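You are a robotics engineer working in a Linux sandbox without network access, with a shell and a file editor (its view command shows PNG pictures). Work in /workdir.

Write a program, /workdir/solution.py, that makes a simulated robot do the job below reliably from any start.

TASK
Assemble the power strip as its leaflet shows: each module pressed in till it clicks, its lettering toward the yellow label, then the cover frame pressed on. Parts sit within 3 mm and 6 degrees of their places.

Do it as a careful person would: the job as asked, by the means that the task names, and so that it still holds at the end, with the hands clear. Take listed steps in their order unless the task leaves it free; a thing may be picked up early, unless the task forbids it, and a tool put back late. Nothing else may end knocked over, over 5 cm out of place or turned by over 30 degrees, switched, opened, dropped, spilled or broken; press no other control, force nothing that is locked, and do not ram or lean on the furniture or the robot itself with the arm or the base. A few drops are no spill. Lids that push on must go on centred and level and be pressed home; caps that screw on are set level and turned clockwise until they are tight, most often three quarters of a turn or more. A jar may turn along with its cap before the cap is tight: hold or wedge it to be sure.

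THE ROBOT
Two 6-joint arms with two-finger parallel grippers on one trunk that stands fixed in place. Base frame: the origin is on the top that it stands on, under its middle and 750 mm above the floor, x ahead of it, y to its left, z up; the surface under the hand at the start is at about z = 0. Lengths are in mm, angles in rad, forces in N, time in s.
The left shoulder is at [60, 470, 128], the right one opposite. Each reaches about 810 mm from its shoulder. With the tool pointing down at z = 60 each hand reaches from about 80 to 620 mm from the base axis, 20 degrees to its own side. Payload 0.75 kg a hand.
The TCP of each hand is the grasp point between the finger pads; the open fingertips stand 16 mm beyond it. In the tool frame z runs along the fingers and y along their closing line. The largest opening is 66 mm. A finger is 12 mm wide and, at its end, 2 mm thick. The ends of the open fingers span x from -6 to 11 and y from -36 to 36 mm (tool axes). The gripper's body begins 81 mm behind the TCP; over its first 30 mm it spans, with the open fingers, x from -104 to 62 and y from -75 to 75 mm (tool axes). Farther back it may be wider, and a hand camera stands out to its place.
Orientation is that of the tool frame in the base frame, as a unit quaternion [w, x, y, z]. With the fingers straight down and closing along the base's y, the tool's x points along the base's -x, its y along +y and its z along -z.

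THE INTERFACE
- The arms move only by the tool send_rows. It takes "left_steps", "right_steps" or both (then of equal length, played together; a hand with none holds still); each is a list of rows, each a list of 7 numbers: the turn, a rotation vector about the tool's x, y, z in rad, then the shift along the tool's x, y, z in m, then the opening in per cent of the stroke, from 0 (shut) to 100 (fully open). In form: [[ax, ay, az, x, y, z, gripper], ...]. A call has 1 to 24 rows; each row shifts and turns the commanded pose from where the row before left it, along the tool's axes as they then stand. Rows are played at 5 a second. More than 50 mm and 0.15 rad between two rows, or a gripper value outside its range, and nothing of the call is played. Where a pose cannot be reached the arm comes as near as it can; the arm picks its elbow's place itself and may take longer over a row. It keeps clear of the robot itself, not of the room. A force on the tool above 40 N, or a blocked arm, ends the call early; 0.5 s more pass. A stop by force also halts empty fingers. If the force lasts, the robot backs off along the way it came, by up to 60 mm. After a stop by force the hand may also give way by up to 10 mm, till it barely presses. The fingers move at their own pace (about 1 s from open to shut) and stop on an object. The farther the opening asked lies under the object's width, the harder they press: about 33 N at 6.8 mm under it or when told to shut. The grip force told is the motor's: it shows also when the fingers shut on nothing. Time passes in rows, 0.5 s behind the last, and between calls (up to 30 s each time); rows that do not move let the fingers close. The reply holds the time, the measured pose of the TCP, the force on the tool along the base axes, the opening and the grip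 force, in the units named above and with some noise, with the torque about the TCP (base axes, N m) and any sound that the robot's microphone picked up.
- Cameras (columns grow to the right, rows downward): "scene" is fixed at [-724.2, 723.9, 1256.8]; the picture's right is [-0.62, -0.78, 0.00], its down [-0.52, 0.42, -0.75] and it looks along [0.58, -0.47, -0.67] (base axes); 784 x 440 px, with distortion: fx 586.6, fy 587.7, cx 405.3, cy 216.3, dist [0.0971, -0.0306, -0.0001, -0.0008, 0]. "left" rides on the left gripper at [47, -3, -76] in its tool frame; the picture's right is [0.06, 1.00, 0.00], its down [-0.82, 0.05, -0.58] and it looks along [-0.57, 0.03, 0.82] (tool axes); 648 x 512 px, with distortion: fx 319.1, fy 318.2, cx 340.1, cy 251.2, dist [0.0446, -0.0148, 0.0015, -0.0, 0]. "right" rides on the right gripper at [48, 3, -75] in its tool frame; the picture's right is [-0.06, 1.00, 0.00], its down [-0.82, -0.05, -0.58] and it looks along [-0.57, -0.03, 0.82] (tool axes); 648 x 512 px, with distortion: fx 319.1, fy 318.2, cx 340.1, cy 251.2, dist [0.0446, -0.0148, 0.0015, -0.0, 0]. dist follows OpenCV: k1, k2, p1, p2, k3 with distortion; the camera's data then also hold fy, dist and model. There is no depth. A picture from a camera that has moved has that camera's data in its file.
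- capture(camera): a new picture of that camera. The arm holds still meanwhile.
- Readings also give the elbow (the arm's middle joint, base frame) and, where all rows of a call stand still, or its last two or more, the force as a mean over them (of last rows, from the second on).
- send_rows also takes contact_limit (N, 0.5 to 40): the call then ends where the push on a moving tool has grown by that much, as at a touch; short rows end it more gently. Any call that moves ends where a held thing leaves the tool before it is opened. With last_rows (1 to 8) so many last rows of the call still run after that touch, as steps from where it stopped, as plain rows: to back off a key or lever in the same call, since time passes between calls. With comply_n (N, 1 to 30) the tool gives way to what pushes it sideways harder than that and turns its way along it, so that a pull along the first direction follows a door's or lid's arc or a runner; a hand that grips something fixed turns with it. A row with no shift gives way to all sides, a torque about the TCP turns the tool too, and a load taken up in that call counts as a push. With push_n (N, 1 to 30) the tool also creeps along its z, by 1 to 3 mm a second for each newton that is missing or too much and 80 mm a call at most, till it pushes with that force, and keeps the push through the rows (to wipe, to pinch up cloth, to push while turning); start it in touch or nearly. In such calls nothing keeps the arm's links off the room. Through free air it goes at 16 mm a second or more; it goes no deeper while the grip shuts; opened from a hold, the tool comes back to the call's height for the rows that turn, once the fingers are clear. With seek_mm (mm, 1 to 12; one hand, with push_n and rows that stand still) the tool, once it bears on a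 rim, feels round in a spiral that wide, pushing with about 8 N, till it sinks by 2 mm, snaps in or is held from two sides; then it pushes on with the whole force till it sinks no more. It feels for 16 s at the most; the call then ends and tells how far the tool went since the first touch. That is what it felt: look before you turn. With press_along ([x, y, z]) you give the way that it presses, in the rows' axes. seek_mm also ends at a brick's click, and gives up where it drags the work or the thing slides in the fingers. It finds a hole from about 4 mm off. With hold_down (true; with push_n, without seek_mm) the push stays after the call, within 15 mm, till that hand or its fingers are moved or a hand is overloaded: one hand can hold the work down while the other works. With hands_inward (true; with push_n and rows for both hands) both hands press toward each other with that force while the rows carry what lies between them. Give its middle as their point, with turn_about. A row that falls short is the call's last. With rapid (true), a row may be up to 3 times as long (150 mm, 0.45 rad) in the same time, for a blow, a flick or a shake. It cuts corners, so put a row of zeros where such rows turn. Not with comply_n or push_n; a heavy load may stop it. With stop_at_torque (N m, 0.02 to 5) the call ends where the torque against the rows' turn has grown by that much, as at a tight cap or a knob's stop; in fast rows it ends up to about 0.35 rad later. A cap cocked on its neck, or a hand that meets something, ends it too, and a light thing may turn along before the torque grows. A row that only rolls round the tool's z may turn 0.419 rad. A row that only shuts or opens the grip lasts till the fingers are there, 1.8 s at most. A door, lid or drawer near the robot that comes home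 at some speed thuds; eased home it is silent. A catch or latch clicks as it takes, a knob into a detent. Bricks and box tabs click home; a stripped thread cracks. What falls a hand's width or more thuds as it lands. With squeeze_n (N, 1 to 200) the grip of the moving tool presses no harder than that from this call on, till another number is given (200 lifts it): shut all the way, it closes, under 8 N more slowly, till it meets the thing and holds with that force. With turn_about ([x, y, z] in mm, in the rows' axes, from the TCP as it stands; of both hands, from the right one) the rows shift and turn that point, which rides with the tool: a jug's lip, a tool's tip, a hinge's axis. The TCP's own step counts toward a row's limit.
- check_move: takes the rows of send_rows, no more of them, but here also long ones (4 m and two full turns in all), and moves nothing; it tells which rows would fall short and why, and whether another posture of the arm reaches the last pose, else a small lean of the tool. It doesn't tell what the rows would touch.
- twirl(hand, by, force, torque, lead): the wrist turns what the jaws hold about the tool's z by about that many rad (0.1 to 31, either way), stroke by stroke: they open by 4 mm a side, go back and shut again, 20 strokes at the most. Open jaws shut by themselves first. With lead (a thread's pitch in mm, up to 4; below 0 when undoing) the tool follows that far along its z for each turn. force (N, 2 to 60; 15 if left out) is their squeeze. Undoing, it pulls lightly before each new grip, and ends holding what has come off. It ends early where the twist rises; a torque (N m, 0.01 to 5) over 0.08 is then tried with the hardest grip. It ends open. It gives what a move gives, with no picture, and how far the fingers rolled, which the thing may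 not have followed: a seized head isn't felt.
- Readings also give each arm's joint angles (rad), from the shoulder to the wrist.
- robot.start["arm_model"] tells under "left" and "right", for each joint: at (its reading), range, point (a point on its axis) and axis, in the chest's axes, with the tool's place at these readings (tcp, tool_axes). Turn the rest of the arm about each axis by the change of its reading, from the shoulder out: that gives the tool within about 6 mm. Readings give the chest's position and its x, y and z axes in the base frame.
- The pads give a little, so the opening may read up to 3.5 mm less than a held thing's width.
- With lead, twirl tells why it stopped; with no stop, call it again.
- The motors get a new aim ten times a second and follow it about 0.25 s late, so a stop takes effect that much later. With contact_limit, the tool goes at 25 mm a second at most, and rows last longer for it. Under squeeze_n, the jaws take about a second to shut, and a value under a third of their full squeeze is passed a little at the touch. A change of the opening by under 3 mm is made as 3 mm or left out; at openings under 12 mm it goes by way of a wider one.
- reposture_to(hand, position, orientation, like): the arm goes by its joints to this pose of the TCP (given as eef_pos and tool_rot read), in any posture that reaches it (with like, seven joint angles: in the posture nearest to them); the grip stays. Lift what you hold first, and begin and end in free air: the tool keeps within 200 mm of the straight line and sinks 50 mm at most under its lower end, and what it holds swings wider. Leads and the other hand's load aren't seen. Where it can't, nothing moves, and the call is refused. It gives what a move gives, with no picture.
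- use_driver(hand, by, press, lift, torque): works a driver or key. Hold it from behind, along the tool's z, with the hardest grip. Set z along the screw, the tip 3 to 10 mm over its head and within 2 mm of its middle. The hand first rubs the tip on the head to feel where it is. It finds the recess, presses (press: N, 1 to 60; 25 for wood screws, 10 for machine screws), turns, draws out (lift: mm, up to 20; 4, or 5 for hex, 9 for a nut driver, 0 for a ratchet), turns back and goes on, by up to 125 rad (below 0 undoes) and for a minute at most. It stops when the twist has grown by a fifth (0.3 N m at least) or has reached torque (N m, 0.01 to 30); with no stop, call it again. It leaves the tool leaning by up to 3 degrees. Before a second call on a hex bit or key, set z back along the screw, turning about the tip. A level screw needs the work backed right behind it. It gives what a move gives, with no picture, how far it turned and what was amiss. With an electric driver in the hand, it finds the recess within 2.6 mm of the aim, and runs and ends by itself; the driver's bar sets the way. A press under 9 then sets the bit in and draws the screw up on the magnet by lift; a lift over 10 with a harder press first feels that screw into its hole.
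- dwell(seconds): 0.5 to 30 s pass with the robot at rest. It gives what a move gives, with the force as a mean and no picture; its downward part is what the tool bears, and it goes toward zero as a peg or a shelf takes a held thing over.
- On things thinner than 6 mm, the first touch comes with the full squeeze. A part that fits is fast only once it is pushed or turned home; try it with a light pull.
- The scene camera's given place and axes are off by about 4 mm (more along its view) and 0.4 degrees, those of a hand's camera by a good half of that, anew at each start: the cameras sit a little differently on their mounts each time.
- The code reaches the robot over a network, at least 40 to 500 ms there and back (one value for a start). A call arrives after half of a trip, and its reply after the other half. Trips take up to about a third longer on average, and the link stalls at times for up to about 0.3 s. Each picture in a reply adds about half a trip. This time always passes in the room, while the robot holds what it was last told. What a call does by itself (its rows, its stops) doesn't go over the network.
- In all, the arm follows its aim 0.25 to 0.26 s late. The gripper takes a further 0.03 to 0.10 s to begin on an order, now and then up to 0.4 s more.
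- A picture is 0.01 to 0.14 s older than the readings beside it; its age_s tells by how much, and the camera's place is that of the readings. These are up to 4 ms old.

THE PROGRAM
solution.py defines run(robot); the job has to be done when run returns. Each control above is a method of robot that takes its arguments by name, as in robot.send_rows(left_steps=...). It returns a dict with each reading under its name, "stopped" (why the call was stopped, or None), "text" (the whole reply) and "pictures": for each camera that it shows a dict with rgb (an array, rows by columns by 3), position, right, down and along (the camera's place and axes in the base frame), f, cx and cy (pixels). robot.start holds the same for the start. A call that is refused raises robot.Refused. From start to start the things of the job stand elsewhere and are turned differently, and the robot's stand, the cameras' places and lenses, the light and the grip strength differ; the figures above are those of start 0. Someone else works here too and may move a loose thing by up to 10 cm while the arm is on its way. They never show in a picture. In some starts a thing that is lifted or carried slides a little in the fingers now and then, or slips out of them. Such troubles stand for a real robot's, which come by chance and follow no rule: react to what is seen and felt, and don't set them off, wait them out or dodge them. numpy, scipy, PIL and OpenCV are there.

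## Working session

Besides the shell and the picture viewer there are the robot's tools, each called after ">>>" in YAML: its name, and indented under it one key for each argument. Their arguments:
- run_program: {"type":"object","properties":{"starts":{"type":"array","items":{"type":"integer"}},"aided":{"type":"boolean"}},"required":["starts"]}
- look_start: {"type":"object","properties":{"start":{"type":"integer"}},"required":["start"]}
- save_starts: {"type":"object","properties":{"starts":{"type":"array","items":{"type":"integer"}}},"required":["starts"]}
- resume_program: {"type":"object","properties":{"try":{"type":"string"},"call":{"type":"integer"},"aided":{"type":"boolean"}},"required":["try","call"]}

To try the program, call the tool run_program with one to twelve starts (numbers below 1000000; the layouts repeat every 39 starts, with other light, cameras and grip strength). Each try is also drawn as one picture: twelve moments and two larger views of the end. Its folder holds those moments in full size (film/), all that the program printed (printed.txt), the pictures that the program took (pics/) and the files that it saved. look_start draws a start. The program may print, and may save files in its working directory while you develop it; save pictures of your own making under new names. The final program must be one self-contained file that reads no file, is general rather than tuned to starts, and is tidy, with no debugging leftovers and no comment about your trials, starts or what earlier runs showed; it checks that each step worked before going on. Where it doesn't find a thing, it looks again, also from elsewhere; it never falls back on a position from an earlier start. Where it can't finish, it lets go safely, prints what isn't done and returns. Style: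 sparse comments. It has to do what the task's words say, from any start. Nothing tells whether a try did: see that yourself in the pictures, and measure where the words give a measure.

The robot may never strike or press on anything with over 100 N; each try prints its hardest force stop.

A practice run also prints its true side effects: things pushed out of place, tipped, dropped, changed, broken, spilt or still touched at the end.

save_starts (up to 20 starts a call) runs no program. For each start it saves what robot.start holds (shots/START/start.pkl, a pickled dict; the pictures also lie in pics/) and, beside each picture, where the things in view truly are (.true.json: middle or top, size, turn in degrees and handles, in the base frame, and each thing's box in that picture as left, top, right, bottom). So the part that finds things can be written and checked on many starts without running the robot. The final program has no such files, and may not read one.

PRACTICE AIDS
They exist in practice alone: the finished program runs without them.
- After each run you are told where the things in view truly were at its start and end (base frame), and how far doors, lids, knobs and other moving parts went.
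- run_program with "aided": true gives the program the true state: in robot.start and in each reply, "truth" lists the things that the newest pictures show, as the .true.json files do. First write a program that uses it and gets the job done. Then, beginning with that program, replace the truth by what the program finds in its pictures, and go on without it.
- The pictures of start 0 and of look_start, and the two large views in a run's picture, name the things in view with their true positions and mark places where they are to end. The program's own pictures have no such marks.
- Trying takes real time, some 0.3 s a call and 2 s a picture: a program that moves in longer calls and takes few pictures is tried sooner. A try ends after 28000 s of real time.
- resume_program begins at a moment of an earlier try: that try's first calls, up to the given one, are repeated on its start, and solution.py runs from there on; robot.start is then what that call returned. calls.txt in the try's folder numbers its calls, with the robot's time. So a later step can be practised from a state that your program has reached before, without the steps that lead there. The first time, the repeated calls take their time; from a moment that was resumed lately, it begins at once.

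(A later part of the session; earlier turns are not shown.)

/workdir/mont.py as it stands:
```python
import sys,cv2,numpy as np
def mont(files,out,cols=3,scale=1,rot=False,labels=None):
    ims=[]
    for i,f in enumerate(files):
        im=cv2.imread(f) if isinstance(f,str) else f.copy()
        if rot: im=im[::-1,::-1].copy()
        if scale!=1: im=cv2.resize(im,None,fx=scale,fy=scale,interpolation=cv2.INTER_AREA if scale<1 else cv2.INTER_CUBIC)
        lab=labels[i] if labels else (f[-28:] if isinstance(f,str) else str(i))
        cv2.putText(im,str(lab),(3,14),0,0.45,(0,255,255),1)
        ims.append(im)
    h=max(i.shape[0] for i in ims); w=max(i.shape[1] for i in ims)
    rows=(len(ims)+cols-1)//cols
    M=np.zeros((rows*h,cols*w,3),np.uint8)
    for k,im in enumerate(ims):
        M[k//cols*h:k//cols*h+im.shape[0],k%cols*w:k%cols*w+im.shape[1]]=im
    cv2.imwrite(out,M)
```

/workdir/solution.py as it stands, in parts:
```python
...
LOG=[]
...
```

>>> run_program:
  starts: [4]
  aided: true

```text
start 4: the program ran to its end; ended at 27 s after 32 calls; force stops 0; side effects: none; picture: runs/004_start4/film.png
truly, at the start (base frame, mm): strip housing middle [253.0, -29.0, 15.0], turned -81.0 degrees; white socket module middle [119.0, -109.0, 13.0], turned -75.0 degrees; white socket module middle [159.0, -277.0, 13.0], turned -21.0 degrees; orange charger module middle [314.0, -206.0, 13.0], turned 19.0 degrees; white socket module middle [114.0, 0.0, 13.0], turned -60.0 degrees; blue data module middle [376.0, -331.0, 11.0], turned -148.0 degrees; blue data module middle [317.0, 180.0, 11.0], turned 60.0 degrees; cover frame middle [363.0, -14.0, 6.0], turned -88.0 degrees; power strip leaflet middle [529.0, 100.0, 133.0], turned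 -90.0 degrees
truly, at the end (base frame, mm): strip housing middle [253.0, -29.0, 15.0], turned -81.0 degrees; white socket module middle [119.0, -109.0, 13.0], turned -75.0 degrees; white socket module middle [159.0, -277.0, 13.0], turned -21.0 degrees; orange charger module middle [314.0, -206.0, 13.0], turned 19.0 degrees; white socket module middle [114.0, 0.0, 13.0], turned -60.0 degrees; blue data module middle [376.0, -331.0, 11.0], turned -148.0 degrees; blue data module middle [317.0, 180.0, 11.0], turned 60.0 degrees; cover frame middle [363.0, -14.0, 6.0], turned -88.0 degrees; tea towel middle [446.0, 465.0, 3.0], its own corners [[320.0, 565.0, 1.0], [319.0, 559.0, 3.0], [327.0, 560.0, 4.0], [330.0, 563.0, 7.0]], 26% lying open; power strip leaflet middle [529.0, 100.0, 133.0], turned -90.0 degrees
30.  90.] err [ 2.4  1.  -9.7] [-1.1  0.6 -0.1] F [6.9, 15.1, -1.3] None [] 12.2
right [300. -30. 130.] err [ 2.3 -0.3  0.7] [-0.5 -0.6 -0.2] F [-11.2, -14.8, -3.6] None [] 13.8
right [330. -30. 100.] err [-0.3 -0.1  2.2] [-0.4 -0.  -0.3] F [-14.5, -17.2, -3.4] None [] 15.0
right [ 300. -210.  100.] err [ 1.3  1.1 -2.5] [-0.6  0.7 -0.2] F [10.3, 7.9, 0.3] None [] 17.0
right [ 300. -210.   60.] err [ 0.7  0.2 -2.8] [-0.3  0.9 -0.2] F [8.3, 8.8, -2.4] None [] 18.6
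right [ 360. -330.  100.] err [-0.8  0.6 -6. ] [-0.2  1.  -0.2] F [1.2, 1.4, -7.8] None [] 20.2
right [ 360. -330.  100.] err [-0.7  0.4 -4.3] [-0.   0.9 -0.3] F [2.3, 2.7, -4.4] None [] 22.6
right [ 360. -330.  100.] err [-0.7  0.5 -3.9] [ 0.   0.9 -0.4] F [3.7, 1.3, -3.6] None [] 25.0
right [ 180. -280.   80.] err [ 1.2  0.6 -0.2] [-0.3  0.  -0.3] F [5.9, 8.1, 0.1] None [] 27.0
taken
dict_keys(['stopped', 'text', 'taken', 'truth', 'pictures'])
[{'name': 'strip housing', 'centre': [253.0, -29.0, 15.0], 'size': [248.0, 58.0, 30.0], 'yaw': -81.0, 'tilt': 0, 'foot_top_z': [0.0, 30.0]}, {'name': 'white socket module', 'centre': [119.0, -109.0, 13.0], 'size': [42.0, 42.0, 26.0], 'yaw': -75.0, 'tilt': 0, 'foot_top_z': [0.0, 26.0]}, {'name': 'white socket module', 'centre': [159.0, -277.0, 13.0], 'size': [42.0, 42.0, 26.0], 'yaw': -21.0, 'tilt': 0, 'foot_top_z': [0.0, 26.0]}, {'name': 'orange charger module', 'centre': [314.0, -206.0, 13.0], 'size': [42.0, 42.0, 26.0], 'yaw': 19.0, 'tilt': 0, 'foot_top_z': [0.0, 26.0]}, {'name': 'white socket module', 'centre': [114.0, 0.0, 13.0], 'size': [42.0, 42.0, 26.0], 'yaw': -60.0, 'tilt': 0, 'foot_top_z': [0.0, 26.0]}, {'name': 'blue data module', 'centre': [376.0, -331.0, 11.0], 'size': [21.0, 42.0, 26.0], 'yaw': -148.0, 'tilt': 90, 'foot_top_z': [0.0, 21.0]}, {'name': 'blue data module', 'centre': [317.0, 180.0, 11.0], 'size': [21.0, 42.0, 26.0], 'yaw': 60.0, 'tilt': 90, 'foot_top_z': [0.0, 21.0]}, {'name': 'cover frame', 'centre': [363.0, -14.0, 6.0], 'size': [248.0, 58.0, 12.0], 'yaw': -88.0, 'tilt': 0, 'foot_top_z': [0.0, 12.0]}, {'name': 'tea towel', 'centre': [446.0, 465.0, 3.0], 'corners': [[571.0, 364.0, 1.0], [572.0, 560.0, 9.0], [320.0, 565.0, 1.0], [322.0, 366.0, 1.0]], 'top_z': 16.0, 'own_corners': [[320.0, 565.0, 1.0], [319.0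, 559.0, 3.0], [327.0, 560.0, 4.0], [330.0, 563.0, 7.0]], 'lies_open': 0.26}, {'name': 'power strip leaflet', 'centre': [529.0, 100.0, 133.0], 'size': [420.0, 193.0, 265.0], 'yaw': -90.0, 'tilt': 0, 'foot_top_z': [0.0, 265.0]}]
```

```bash
cd /workdir; ls runs/004_start4 runs/004_start4/pics | head -70; head -c 2500 runs/004_start4/printed.txt; cat runs/004_start4/calls.txt | head -8 | cut -c1-200; python3 -c "
from mont import *
import glob
f=sorted(glob.glob('runs/004_start4/pics/*right.png'))
mont([f[i] for i in (3,4,5,6,7,9,10,11,12)],'v/a.png',cols=3,rot=True)
"
```

```text
runs/004_start4:
calls.txt
film
film.png
log.pkl
pics
printed.txt
solution.py

runs/004_start4/pics:
000_left.json
000_left.png
000_right.json
000_right.png
000_scene.json
000_scene.png
003_right.json
003_right.png
006_right.json
006_right.png
008_right.json
008_right.png
010_right.json
010_right.png
012_right.json
012_right.png
015_right.json
015_right.png
017_right.json
017_right.png
019_right.json
019_right.png
021_right.json
021_right.png
024_right.json
024_right.png
026_right.json
026_right.png
028_right.json
028_right.png
031_right.json
031_right.png
033_right.json
033_right.png
035_right.json
035_right.png
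036_scene.json
036_scene.png
left [250. 330. 230.] err [ 2.5 -1.   0.6] [-0.5 -0.5  0. ] F [5.6, -5.4, 3.7] None [] 2.2
time_s: 2.2
left_eef_pos: [252.5, 329.0, 230.6]
left_tool_rot: [0.004, 0.0, 1.0, -0.004]
left_force: [5.6, -5.4, 3.7]
left_wrist_torque: [-0.11, -0.34, 0.04]
left_finger_gap: 66.0
left_grip_force: 0.0
left_joint angles: [0.63, -0.407, 0.0, 1.967, 0.002, 1.571, 0.628]
left_elbow: [8.1, 508.1, 427.2]
right_eef_pos: [342.3, -239.0, 250.8]
right_tool_rot: [-0.005, -0.002, 1.0, -0.004]
right_force: [1.6, 1.5, 0.1]
right_wrist_torque: [-0.04, -0.1, 0.02]
right_finger_gap: 66.0
right_grip_force: 0.0
right_joint angles: [0.686, 0.03, 0.0, 1.459, 0.0, 1.667, 0.682]
right_elbow: [113.1, -427.2, 425.9]
left joints allow a turn about the tool's z of: [3.665, -2.443]
chest position: [0.0, -0.0, 128.3]
chest axes: [[1.0, 0.0, 0.0], [0.0, 1.0, 0.0], [0.0, 0.0, 1.0]]
right [260. -30. 200.] err [-1.  -0.7 -0.1] [-0.3 -0.2  0.5] F [-5.5, -14.9, -5.8] None [] 4.2
right [260. -30. 200.] err [-0.8 -0.4  0.3] [-0.3 -0.3  0.3] F [-6.1, -13.8, -5.4] None [] 5.2
right [260. -30. 200.] err [-0.7 -0.3  0.4] [-0.3 -0.3  0.3] F [-6.9, -13.0, -5.2] None [] 6.2
right [260. -30. 130.] err [3.6 0.6 3.8] [ 0.3 -1.1 -0.3] F [-2.9, -3.1, 1.3] None [] 7.6
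right [260. -90.  90.] err [ 1.   1.6 -7.3] [-1.1  0.6 -0. ] F [10.2, 13.3, -1.8] None [] 9.0
right [260.  30.  90.] err [ 1.9 -0.9  0.1] [-0.3 -0.4  0.1] F [-11.9, -20.2, -4.0] None [] 10.8
right [260. -30.  90.] err [ 2.4  1.  -9.7] [-1.1  0.6 -0.1] F [6.9, 15.1, -1.3] None [] 12.2
right [300. -30. 130.] err [ 2.3 -0.3  0.7] [-0.5 -0.6 -0.2] F [-11.2, -14.8, -3.6] None [] 13.8
right [330. -30. 100.] err [-0.3 -0.1  2.2] [-0.4 -0.  -0.3] F [-14.5, -17.2, -3.4] None [] 15.0
right [ 300. -210.  100.] err [ 1.3  1.1 -2.5] [-0.6  0.7 -0.2] F [10.3, 7.9, 0.3] None [] 17.0
right [ 300. -210.   60.] err [ 0.7  0.2 -2.8] [-0.3  0.9 -0.2] F [8.3, 8.8, -2.4] None [] 18.6
right [ 360. -330.  100.] err [-0.8  0.6 -6. ] [-0.2  1.  -0.2] F [1.2, 1.4, -7.8] None [] 20.2
right [ 360. -330.  100.] err [-0.7  0.4 -4.3] [-0.   0.9 -0.3] F [2.3, 2.7, -4.4] None [] 22.6
right [ 360. -330.  100.] err [-0.7  0.5 -3.9] [ 0.   0.9 -0.4] F [3.7, 1.3, -3.6] None [] 25.0
right [ 180. -280.   80.] err [ 1.2  0.6 -0.2] [-0.3  0.  -0.3] F [5.9, 8.1, 0.1] None [] 27.0
taken
dict_keys(['stopped', 'text', 'taken', 'truth', 'pictures'])
[{'name': 'strip housing', 'centre': [253.0, -29.0, 15.0], 'size': [248.0, 58.0, 30.0], 'yaw': -81.0, 'tilt': 0, 'foot_top_z': [0.0, 30.0]}, {'name': '1 2.2 s send_rows
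2 4.2 s send_rows
3 4.3 s capture
4 5.2 s send_rows
5 5.3 s capture
6 6.2 s send_rows
7 6.3 s capture
8 7.6 s send_rows
```

View /workdir/v/a.png

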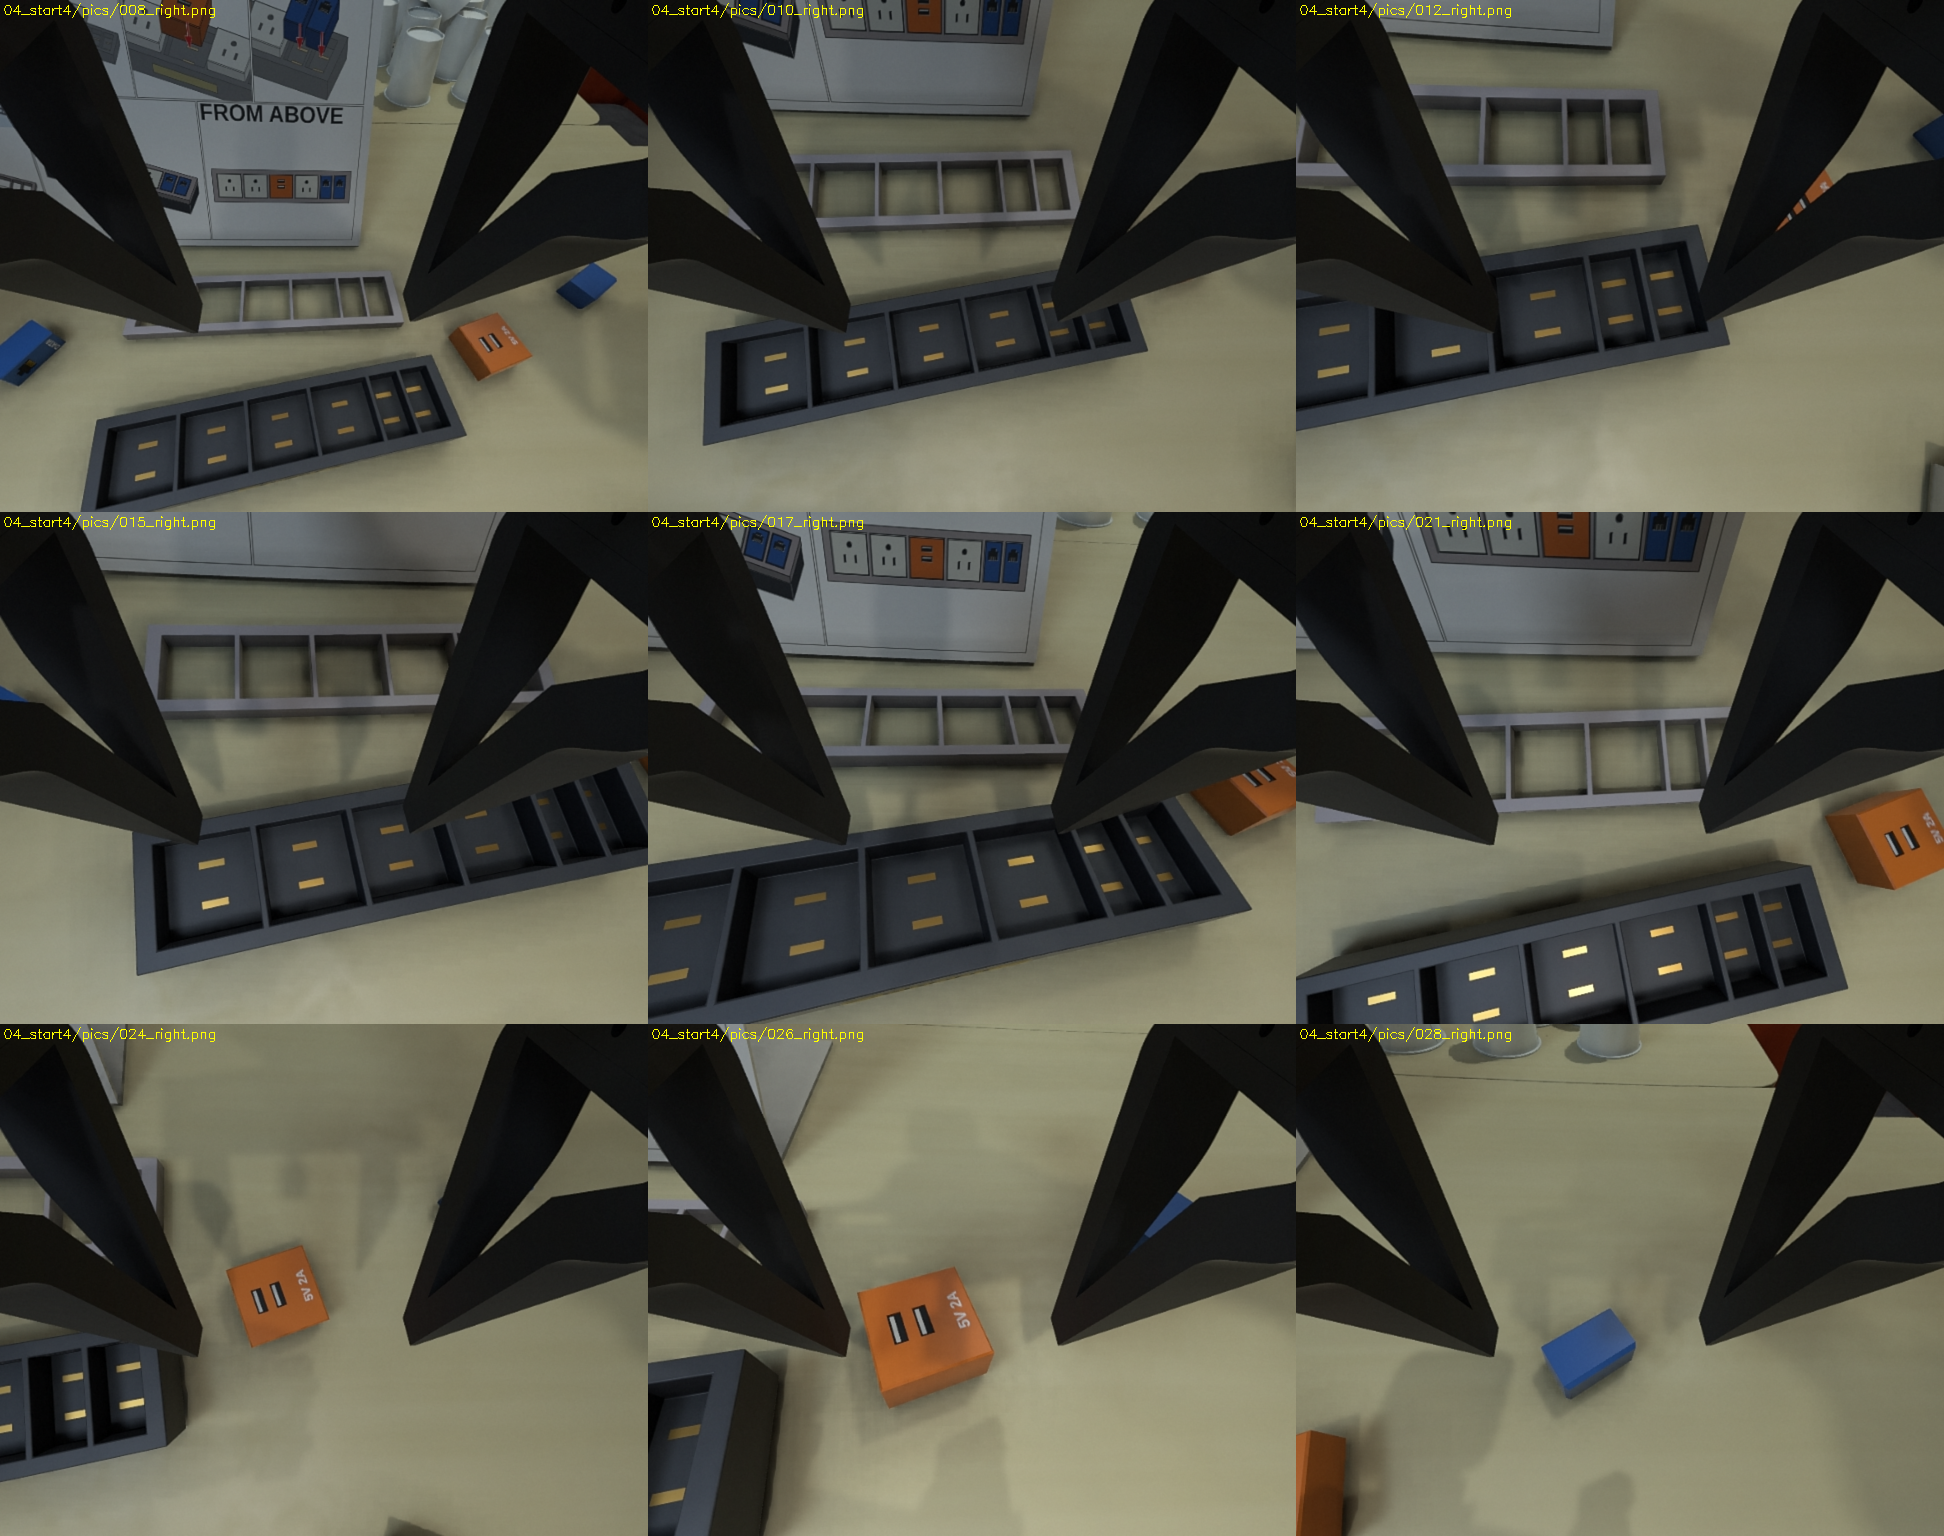

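```bash
cd /workdir; python3 -c "
import cv2,numpy as np
def g(f,x0,y0,x1,y1,s,gam=0.55):
    im=cv2.imread('runs/004_start4/pics/'+f)[y0:y1,x0:x1]
    im=(255*(im/255.)**gam).astype(np.uint8)
    return cv2.resize(im,None,fx=s,fy=s,interpolation=cv2.INTER_CUBIC)
a=g('017_right.png',30,0,630,230,3)
b=g('021_right.png',48,0,648,170,3)
c=g('012_right.png',48,310,648,440,3)
cv2.imwrite('v/a.png',np.vstack([a,b,c]))
"
```

```text
(no output)
```

View /workdir/v/a.png

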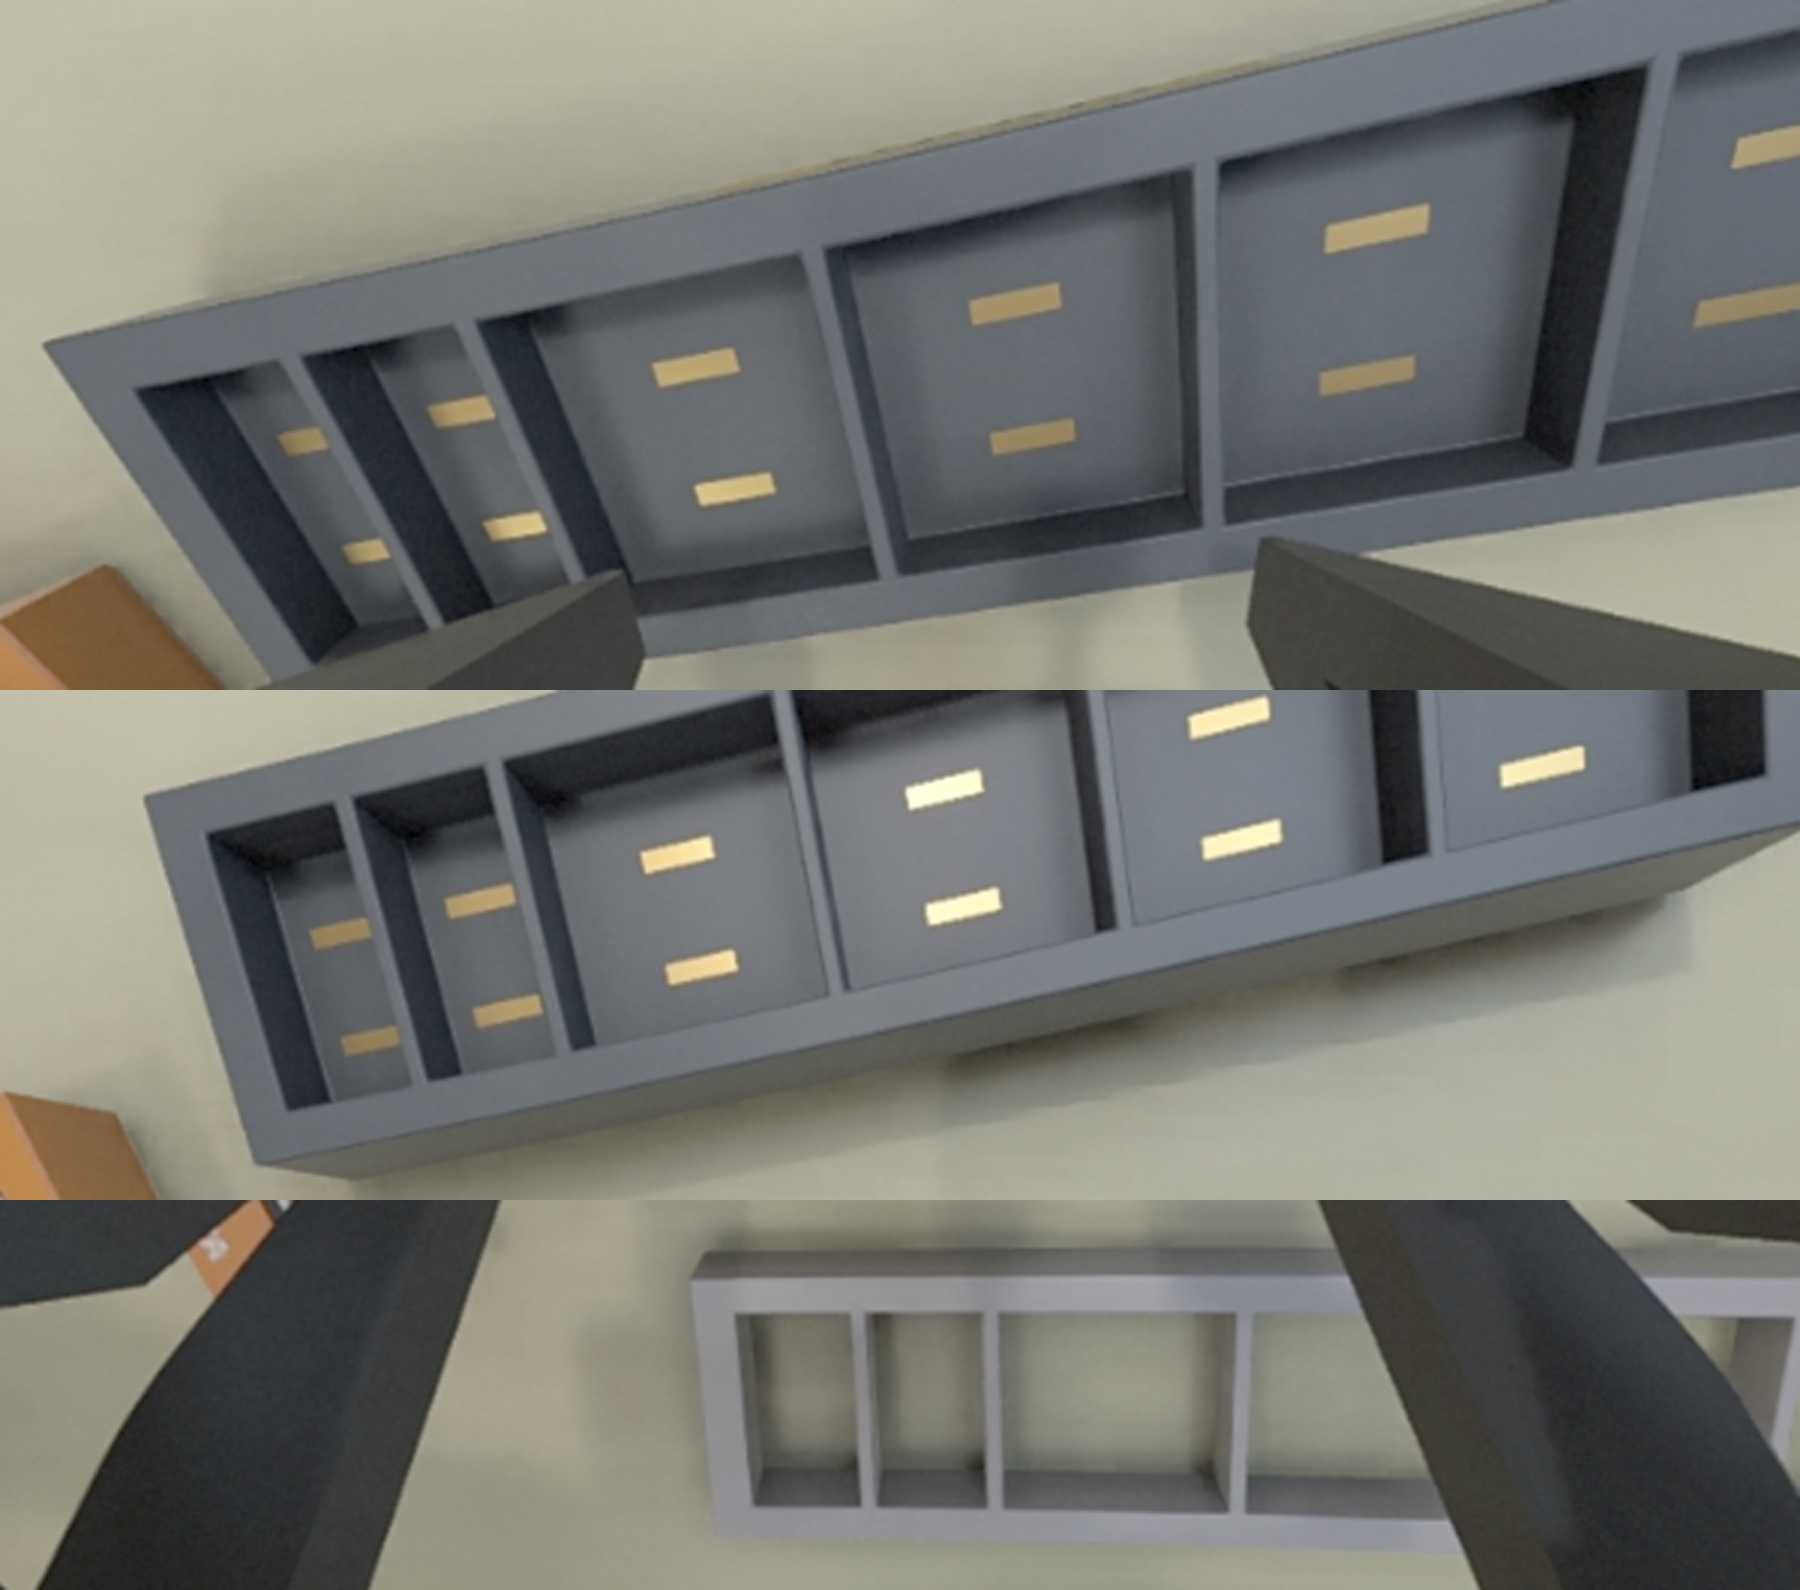

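```bash
cd /workdir; mkdir -p dev; cat > dev/base.py <<'E'
import numpy as np, pickle, time, cv2
from scipy.spatial.transform import Rotation as Rot
def qR(q): return Rot.from_quat([q[1],q[2],q[3],q[0]]).as_matrix()
def rz(a): return Rot.from_euler('z',a,degrees=True).as_matrix()
def ry(a): return Rot.from_euler('y',a,degrees=True).as_matrix()
def rx(a): return Rot.from_euler('x',a,degrees=True).as_matrix()
def down(yaw,tilt=0,roll=0): return rz(yaw)@np.diag([-1.,1,-1])@ry(tilt)@rx(roll)
SH={'left':np.array([60.,470,128]),'right':np.array([60.,-470,128])}
def ik(h,p,R):
    w=np.array(p)-199.7*R[:,2]-SH[h]
    a=np.arctan2(w[1],w[0]); r=np.hypot(w[0],w[1]); d=np.linalg.norm(w)
    L1,L2=305.9,300.
    if d>=L1+L2: return None
    e=np.arccos((d*d-L1*L1-L2*L2)/(2*L1*L2))
    u=np.arctan2(r,w[2])-np.arctan2(L2*np.sin(e),L1+L2*np.cos(e))
    M=(rz(np.degrees(a))@ry(np.degrees(u+e))).T@R
    q5=np.arccos(M[2,2]); q4=np.arctan2(M[1,2],M[0,2]); q6=np.arctan2(M[2,1],-M[2,0])
    s=1 if h=='right' else -1
    return np.array([s*a,u-0.196,0,e+0.196,s*q4,q5,s*q6])
class Dev:
    def __init__(s,robot):
        s.r=robot; st=robot.start; s.LOG=[]
        s.cmd={h:[np.array(st[h+'_eef_pos']),qR(st[h+'_tool_rot'])] for h in('left','right')}
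        s.last=st; s.log('start',st); s.g={'left':100,'right':100}
    def log(s,tag,r):
        r=dict(r)
        if r.get('pictures'):
            r['pictures']={c:{k:(cv2.imencode('.png',v)[1] if k=='rgb' else v) for k,v in p.items()} for c,p in r['pictures'].items()}
        s.LOG.append((tag,r,{h:(c[0].copy(),c[1].copy()) for h,c in s.cmd.items()}))
    def move(s,h,p=None,R=None,g=None,hold=0,step=35,n=1,pr=False,**kw):
        p0,R0=s.cmd[h]
        p=p0 if p is None else np.array(p,float); R=R0 if R is None else R
        g=s.g[h] if g is None else g; s.g[h]=g
        rv=Rot.from_matrix(R0.T@R).as_rotvec()
        n=max(n,int(np.ceil(max(np.linalg.norm(p-p0)/step,np.linalg.norm(rv)/0.14))))
        rows=[];Rk=R0
        for k in range(n):
            rows.append([*(rv/n),*(Rk.T@(p-p0)/n/1000),g]); Rk=Rk@Rot.from_rotvec(rv/n).as_matrix()
        rows+=[[0]*6+[g]]*hold
        while rows:
            r=s.r.send_rows(**{h+'_steps':[[float(x) for x in w] for w in rows[:24]]},**kw); rows=rows[24:]
        s.cmd[h]=[p,R]; s.last=r
        q=np.array(r[h+'_eef_pos']); e=np.degrees(Rot.from_matrix(qR(r[h+'_tool_rot'])@R.T).as_rotvec())
        if pr or r['stopped']: print(h,p.round(1),'err',(q-p).round(1),e.round(1),'F',r[h+'_force'],'gap',r[h+'_finger_gap'],r[h+'_grip_force'],r['stopped'],r['time_s'],[l for l in r['text'].split('\n') if not l.startswith(('left','right','chest','time_s'))])
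        s.log('move',r)
        return r
    def cap(s,h):
        r=s.r.capture(camera=h); s.log('cap',r); return r
    def save(s): pickle.dump(s.LOG,open('log.pkl','wb'))
E
cat > dev/collect.py <<'E'
def run(robot):
    D=Dev(robot); rng=np.random.default_rng(int(robot.start['left_eef_pos'][0]*10))
    T=robot.start['truth']
    H=[t for t in T if t['name']=='strip housing'][0]
    L=[t for t in T if 'leaflet' in t['name']][0]
    xl=L['centre'][0]-96
    park={'left':[230,470,230],'right':[230,-470,230]}
    for h in park: D.move(h,park[h],down(0))
    D.cap('scene')
    for h in park:
        sg=1 if h=='left' else -1
        D.move(h,[260,sg*260,120],down(-sg*45,25))
        for g in (100,80,62,40,20,0):
            D.move(h,g=g,hold=4); D.cap(h)
        D.move(h,g=100)
        c=np.array(H['centre']); k=0; yaws=np.linspace(-150,150,22)
        while k<22:
            yaw=-sg*65+yaws[k]+rng.uniform(-8,8)
            for it in range(300):
                R=down(yaw,rng.choice([0,0,rng.uniform(-15,35)]),rng.choice([0,0,rng.uniform(-10,10)]))
                u=rng.uniform(-70,70); tgt=c+rz(H['yaw'])@[u,0,15]
                dist=rng.uniform(140,300)
                d=R@np.array([rng.uniform(-.45,-.15),rng.uniform(-.2,.2),1]); d/=np.linalg.norm(d)
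                p=tgt-d*dist-R@[47,0,-76]
                q=ik(h,p,R)
                if q is None or q[3]<0.45 or q[5]>2.1 or abs(q[6])>2.9 or p[2]<75: continue
                b=p-R[:,2]*100
                if b[0]+130>xl+b[2]*0.45 or np.hypot(b[0],b[1])<170: continue
                D.move(h,p,R); D.cap(h); break
            k+=1
        p,R=D.cmd[h]
        D.move(h,[230,sg*200,200],down(-sg*65+75)); D.move(h,[230,sg*300,230],down(-sg*65)); D.move(h,park[h],down(0))
    D.save()
E
cat dev/base.py dev/collect.py > solution.py
python3 -c "
import sys; sys.path.insert(0,'dev')
from base import *
d=pickle.load(open('shots/0/start.pkl','rb'))
for h in ('left','right'): print(ik(h,d[h+'_eef_pos'],qR(d[h+'_tool_rot'])).round(3), d[h+'_joint angles'])
for t,r,c in pickle.load(open('runs/004_start4/log.pkl','rb'))[8:14:2]:
    h='right'; print(ik(h,r[h+'_eef_pos'],qR(r[h+'_tool_rot'])).round(3), r[h+'_joint angles'])
"
```

```text
[ 1.126e+00  8.500e-01  0.000e+00  2.550e-01 -1.000e-03  2.051e+00
  1.120e+00] [1.126, 0.853, 0.0, 0.25, 0.0, 2.054, 1.121]
[ 0.39  -0.077  0.     1.522 -0.     1.711  0.388] [0.393, -0.077, 0.0, 1.522, -0.002, 1.712, 0.389]
[1.023 0.586 0.    1.059 0.285 1.663 1.029] [1.023, 0.586, 0.0, 1.058, 0.284, 1.665, 1.03]
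[0.957 0.466 0.    1.444 0.283 1.464 0.897] [0.956, 0.466, 0.0, 1.445, 0.284, 1.463, 0.895]
[1.078 0.871 0.    0.69  0.301 1.744 1.105] [1.077, 0.871, 0.0, 0.691, 0.304, 1.742, 1.105]
```

>>> run_program:
  starts: [4,13,17,33]
  aided: true

```text
start 4: the program ran to its end; ended at 125 s after 125 calls; force stops 0; side effects: none; picture: runs/005_start4/film.png
truly, at the start (base frame, mm): strip housing middle [253.0, -29.0, 15.0], turned -81.0 degrees; white socket module middle [119.0, -109.0, 13.0], turned -75.0 degrees; white socket module middle [159.0, -277.0, 13.0], turned -21.0 degrees; orange charger module middle [314.0, -206.0, 13.0], turned 19.0 degrees; white socket module middle [114.0, 0.0, 13.0], turned -60.0 degrees; blue data module middle [376.0, -331.0, 11.0], turned -148.0 degrees; blue data module middle [317.0, 180.0, 11.0], turned 60.0 degrees; cover frame middle [363.0, -14.0, 6.0], turned -88.0 degrees; power strip leaflet middle [529.0, 100.0, 133.0], turned -90.0 degrees
truly, at the end (base frame, mm): strip housing middle [253.0, -29.0, 15.0], turned -81.0 degrees; white socket module middle [119.0, -109.0, 13.0], turned -75.0 degrees; white socket module middle [159.0, -277.0, 13.0], turned -21.0 degrees; orange charger module middle [314.0, -206.0, 13.0], turned 19.0 degrees; white socket module middle [114.0, 0.0, 13.0], turned -60.0 degrees; blue data module middle [376.0, -331.0, 11.0], turned -148.0 degrees; blue data module middle [317.0, 180.0, 11.0], turned 60.0 degrees; cover frame middle [363.0, -14.0, 6.0], turned -88.0 degrees; tea towel middle [446.0, 465.0, 3.0], its own corners [[320.0, 565.0, 1.0], [319.0, 559.0, 3.0], [327.0, 560.0, 4.0], [330.0, 563.0, 7.0]], 26% lying open

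start 13: the program ran to its end; ended at 124 s after 125 calls; force stops 0; side effects: none; picture: runs/005_start13/film.png
truly, at the start (base frame, mm): strip housing middle [200.0, -48.0, 15.0], turned 54.0 degrees; white socket module middle [349.0, 333.0, 13.0], turned -172.0 degrees; white socket module middle [326.0, -215.0, 13.0], turned -6.0 degrees; orange charger module middle [411.0, -320.0, 13.0], turned 30.0 degrees; white socket module middle [266.0, 243.0, 13.0], turned -176.0 degrees; blue data module middle [209.0, -235.0, 11.0], turned 129.0 degrees; blue data module middle [111.0, 155.0, 11.0], turned 121.0 degrees; cover frame middle [356.0, -13.0, 6.0], turned -90.0 degrees; power strip leaflet middle [523.0, 66.0, 133.0], turned -92.0 degrees; tea towel middle [446.0, 465.0, 3.0], its own corners [[320.0, 565.0, 1.0], [319.0, 559.0, 3.0], [327.0, 560.0, 4.0], [330.0, 563.0, 7.0]], 26% lying open
truly, at the end (base frame, mm): strip housing middle [200.0, -48.0, 15.0], turned 54.0 degrees; white socket module middle [349.0, 333.0, 13.0], turned -172.0 degrees; white socket module middle [326.0, -215.0, 13.0], turned -6.0 degrees; orange charger module middle [411.0, -320.0, 13.0], turned 30.0 degrees; white socket module middle [266.0, 243.0, 13.0], turned -176.0 degrees; blue data module middle [209.0, -235.0, 11.0], turned 129.0 degrees; blue data module middle [111.0, 155.0, 11.0], turned 121.0 degrees; cover frame middle [356.0, -13.0, 6.0], turned -90.0 degrees; tea towel middle [446.0, 465.0, 3.0], its own corners [[320.0, 565.0, 1.0], [319.0, 559.0, 3.0], [327.0, 560.0, 4.0], [330.0, 563.0, 7.0]], 26% lying open

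start 17: the program ran to its end; ended at 160 s after 125 calls; force stops 0; side effects: none; picture: runs/005_start17/film.png
truly, at the start (base frame, mm): strip housing middle [154.0, 55.0, 15.0], turned -114.0 degrees; white socket module middle [248.0, 248.0, 13.0], turned 60.0 degrees; white socket module middle [361.0, -190.0, 13.0], turned 114.0 degrees; orange charger module middle [445.0, -199.0, 13.0], turned 81.0 degrees; white socket module middle [311.0, 322.0, 13.0], turned -109.0 degrees; blue data module middle [190.0, -123.0, 11.0], turned 156.0 degrees; blue data module middle [324.0, 231.0, 11.0], turned 135.0 degrees; cover frame middle [342.0, -1.0, 6.0], turned -83.0 degrees; power strip leaflet middle [522.0, 90.0, 133.0], turned -91.0 degrees; tea towel middle [446.0, 465.0, 3.0], its own corners [[320.0, 565.0, 1.0], [319.0, 559.0, 3.0], [327.0, 560.0, 4.0], [330.0, 563.0, 7.0]], 26% lying open; used paper cup middle [766.0, -126.0, 46.0], turned -111.0 degrees
truly, at the end (base frame, mm): strip housing middle [154.0, 55.0, 15.0], turned -114.0 degrees; white socket module middle [248.0, 248.0, 13.0], turned 60.0 degrees; white socket module middle [361.0, -190.0, 13.0], turned 114.0 degrees; orange charger module middle [445.0, -199.0, 13.0], turned 81.0 degrees; white socket module middle [311.0, 322.0, 13.0], turned -109.0 degrees; blue data module middle [190.0, -123.0, 11.0], turned 156.0 degrees; blue data module middle [324.0, 231.0, 11.0], turned 135.0 degrees; cover frame middle [342.0, -1.0, 6.0], turned -83.0 degrees; tea towel middle [446.0, 465.0, 3.0], its own corners [[320.0, 565.0, 1.0], [319.0, 559.0, 3.0], [327.0, 560.0, 4.0], [330.0, 563.0, 7.0]], 26% lying open

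start 33: the program ran to its end; ended at 119 s after 125 calls; force stops 0; side effects: none; picture: runs/005_start33/film.png
truly, at the start (base frame, mm): strip housing middle [171.0, -27.0, 15.0], turned -87.0 degrees; white socket module middle [294.0, 308.0, 13.0], turned -66.0 degrees; white socket module middle [369.0, -223.0, 13.0], turned -32.0 degrees; orange charger module middle [199.0, -364.0, 13.0], turned 85.0 degrees; white socket module middle [184.0, 202.0, 13.0], turned -124.0 degrees; blue data module middle [345.0, -146.0, 11.0], turned 18.0 degrees; blue data module middle [380.0, 236.0, 11.0], turned 13.0 degrees; cover frame middle [311.0, 47.0, 6.0], turned -77.0 degrees; power strip leaflet middle [533.0, 105.0, 133.0], turned -90.0 degrees; tea towel middle [446.0, 465.0, 3.0], its own corners [[319.0, 565.0, 1.0], [319.0, 559.0, 3.0], [327.0, 560.0, 4.0], [330.0, 563.0, 7.0]], 26% lying open
truly, at the end (base frame, mm): strip housing middle [171.0, -27.0, 15.0], turned -87.0 degrees; white socket module middle [294.0, 308.0, 13.0], turned -66.0 degrees; white socket module middle [369.0, -223.0, 13.0], turned -32.0 degrees; orange charger module middle [199.0, -364.0, 13.0], turned 85.0 degrees; white socket module middle [184.0, 202.0, 13.0], turned -124.0 degrees; blue data module middle [345.0, -146.0, 11.0], turned 18.0 degrees; blue data module middle [380.0, 236.0, 11.0], turned 13.0 degrees; cover frame middle [311.0, 47.0, 6.0], turned -77.0 degrees; tea towel middle [446.0, 465.0, 3.0], its own corners [[319.0, 565.0, 1.0], [319.0, 559.0, 3.0], [327.0, 560.0, 4.0], [330.0, 563.0, 7.0]], 26% lying open
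```

```bash
cd /workdir; df -h . | tail -1; du -sh runs; cat runs/005_start17/printed.txt | head; cat > dev/data.py <<'E'
import sys,pickle,cv2,numpy as np
sys.path.insert(0,'/workdir/dev')
from base import *
def shots(run):
    L=pickle.load(open(f'/workdir/runs/{run}/log.pkl','rb')); out=[]; last=None; prev=None; truth={}
    for tag,r,c in L:
        if 'left_eef_pos' in r: prev=last or r; last=r
        for t in r.get('truth',[]): truth[(t['name'],tuple(t['centre']))]=t
        if tag=='cap':
            for h,p in r['pictures'].items():
                p=dict(p); p['rgb']=cv2.imdecode(p['rgb'],1)
                out.append(dict(hand=h,pic=p,read=last,prev=prev,cmd=c,truth=r.get('truth')))
    return out,list(truth.values())
E
python3 -c "
import sys; sys.path.insert(0,'dev')
from data import *
from mont import *
S,T=shots('005_start13')
print([(s['hand'][0],s['read'][s['hand']+'_finger_gap']) for s in S[1:8]])
mont([(255*(S[i]['pic']['rgb'][...,::-1]/255.)**0.6).astype(np.uint8) for i in (1,3,6,29,31,34)],'v/a.png',cols=3)
"
```

```text
/dev/vda        252G  1.8G   80G   3% /
235M	runs
[('l', 66.0), ('l', 53.0), ('l', 41.1), ('l', 25.8), ('l', 12.9), ('l', 0.0), ('l', 66.0)]
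```

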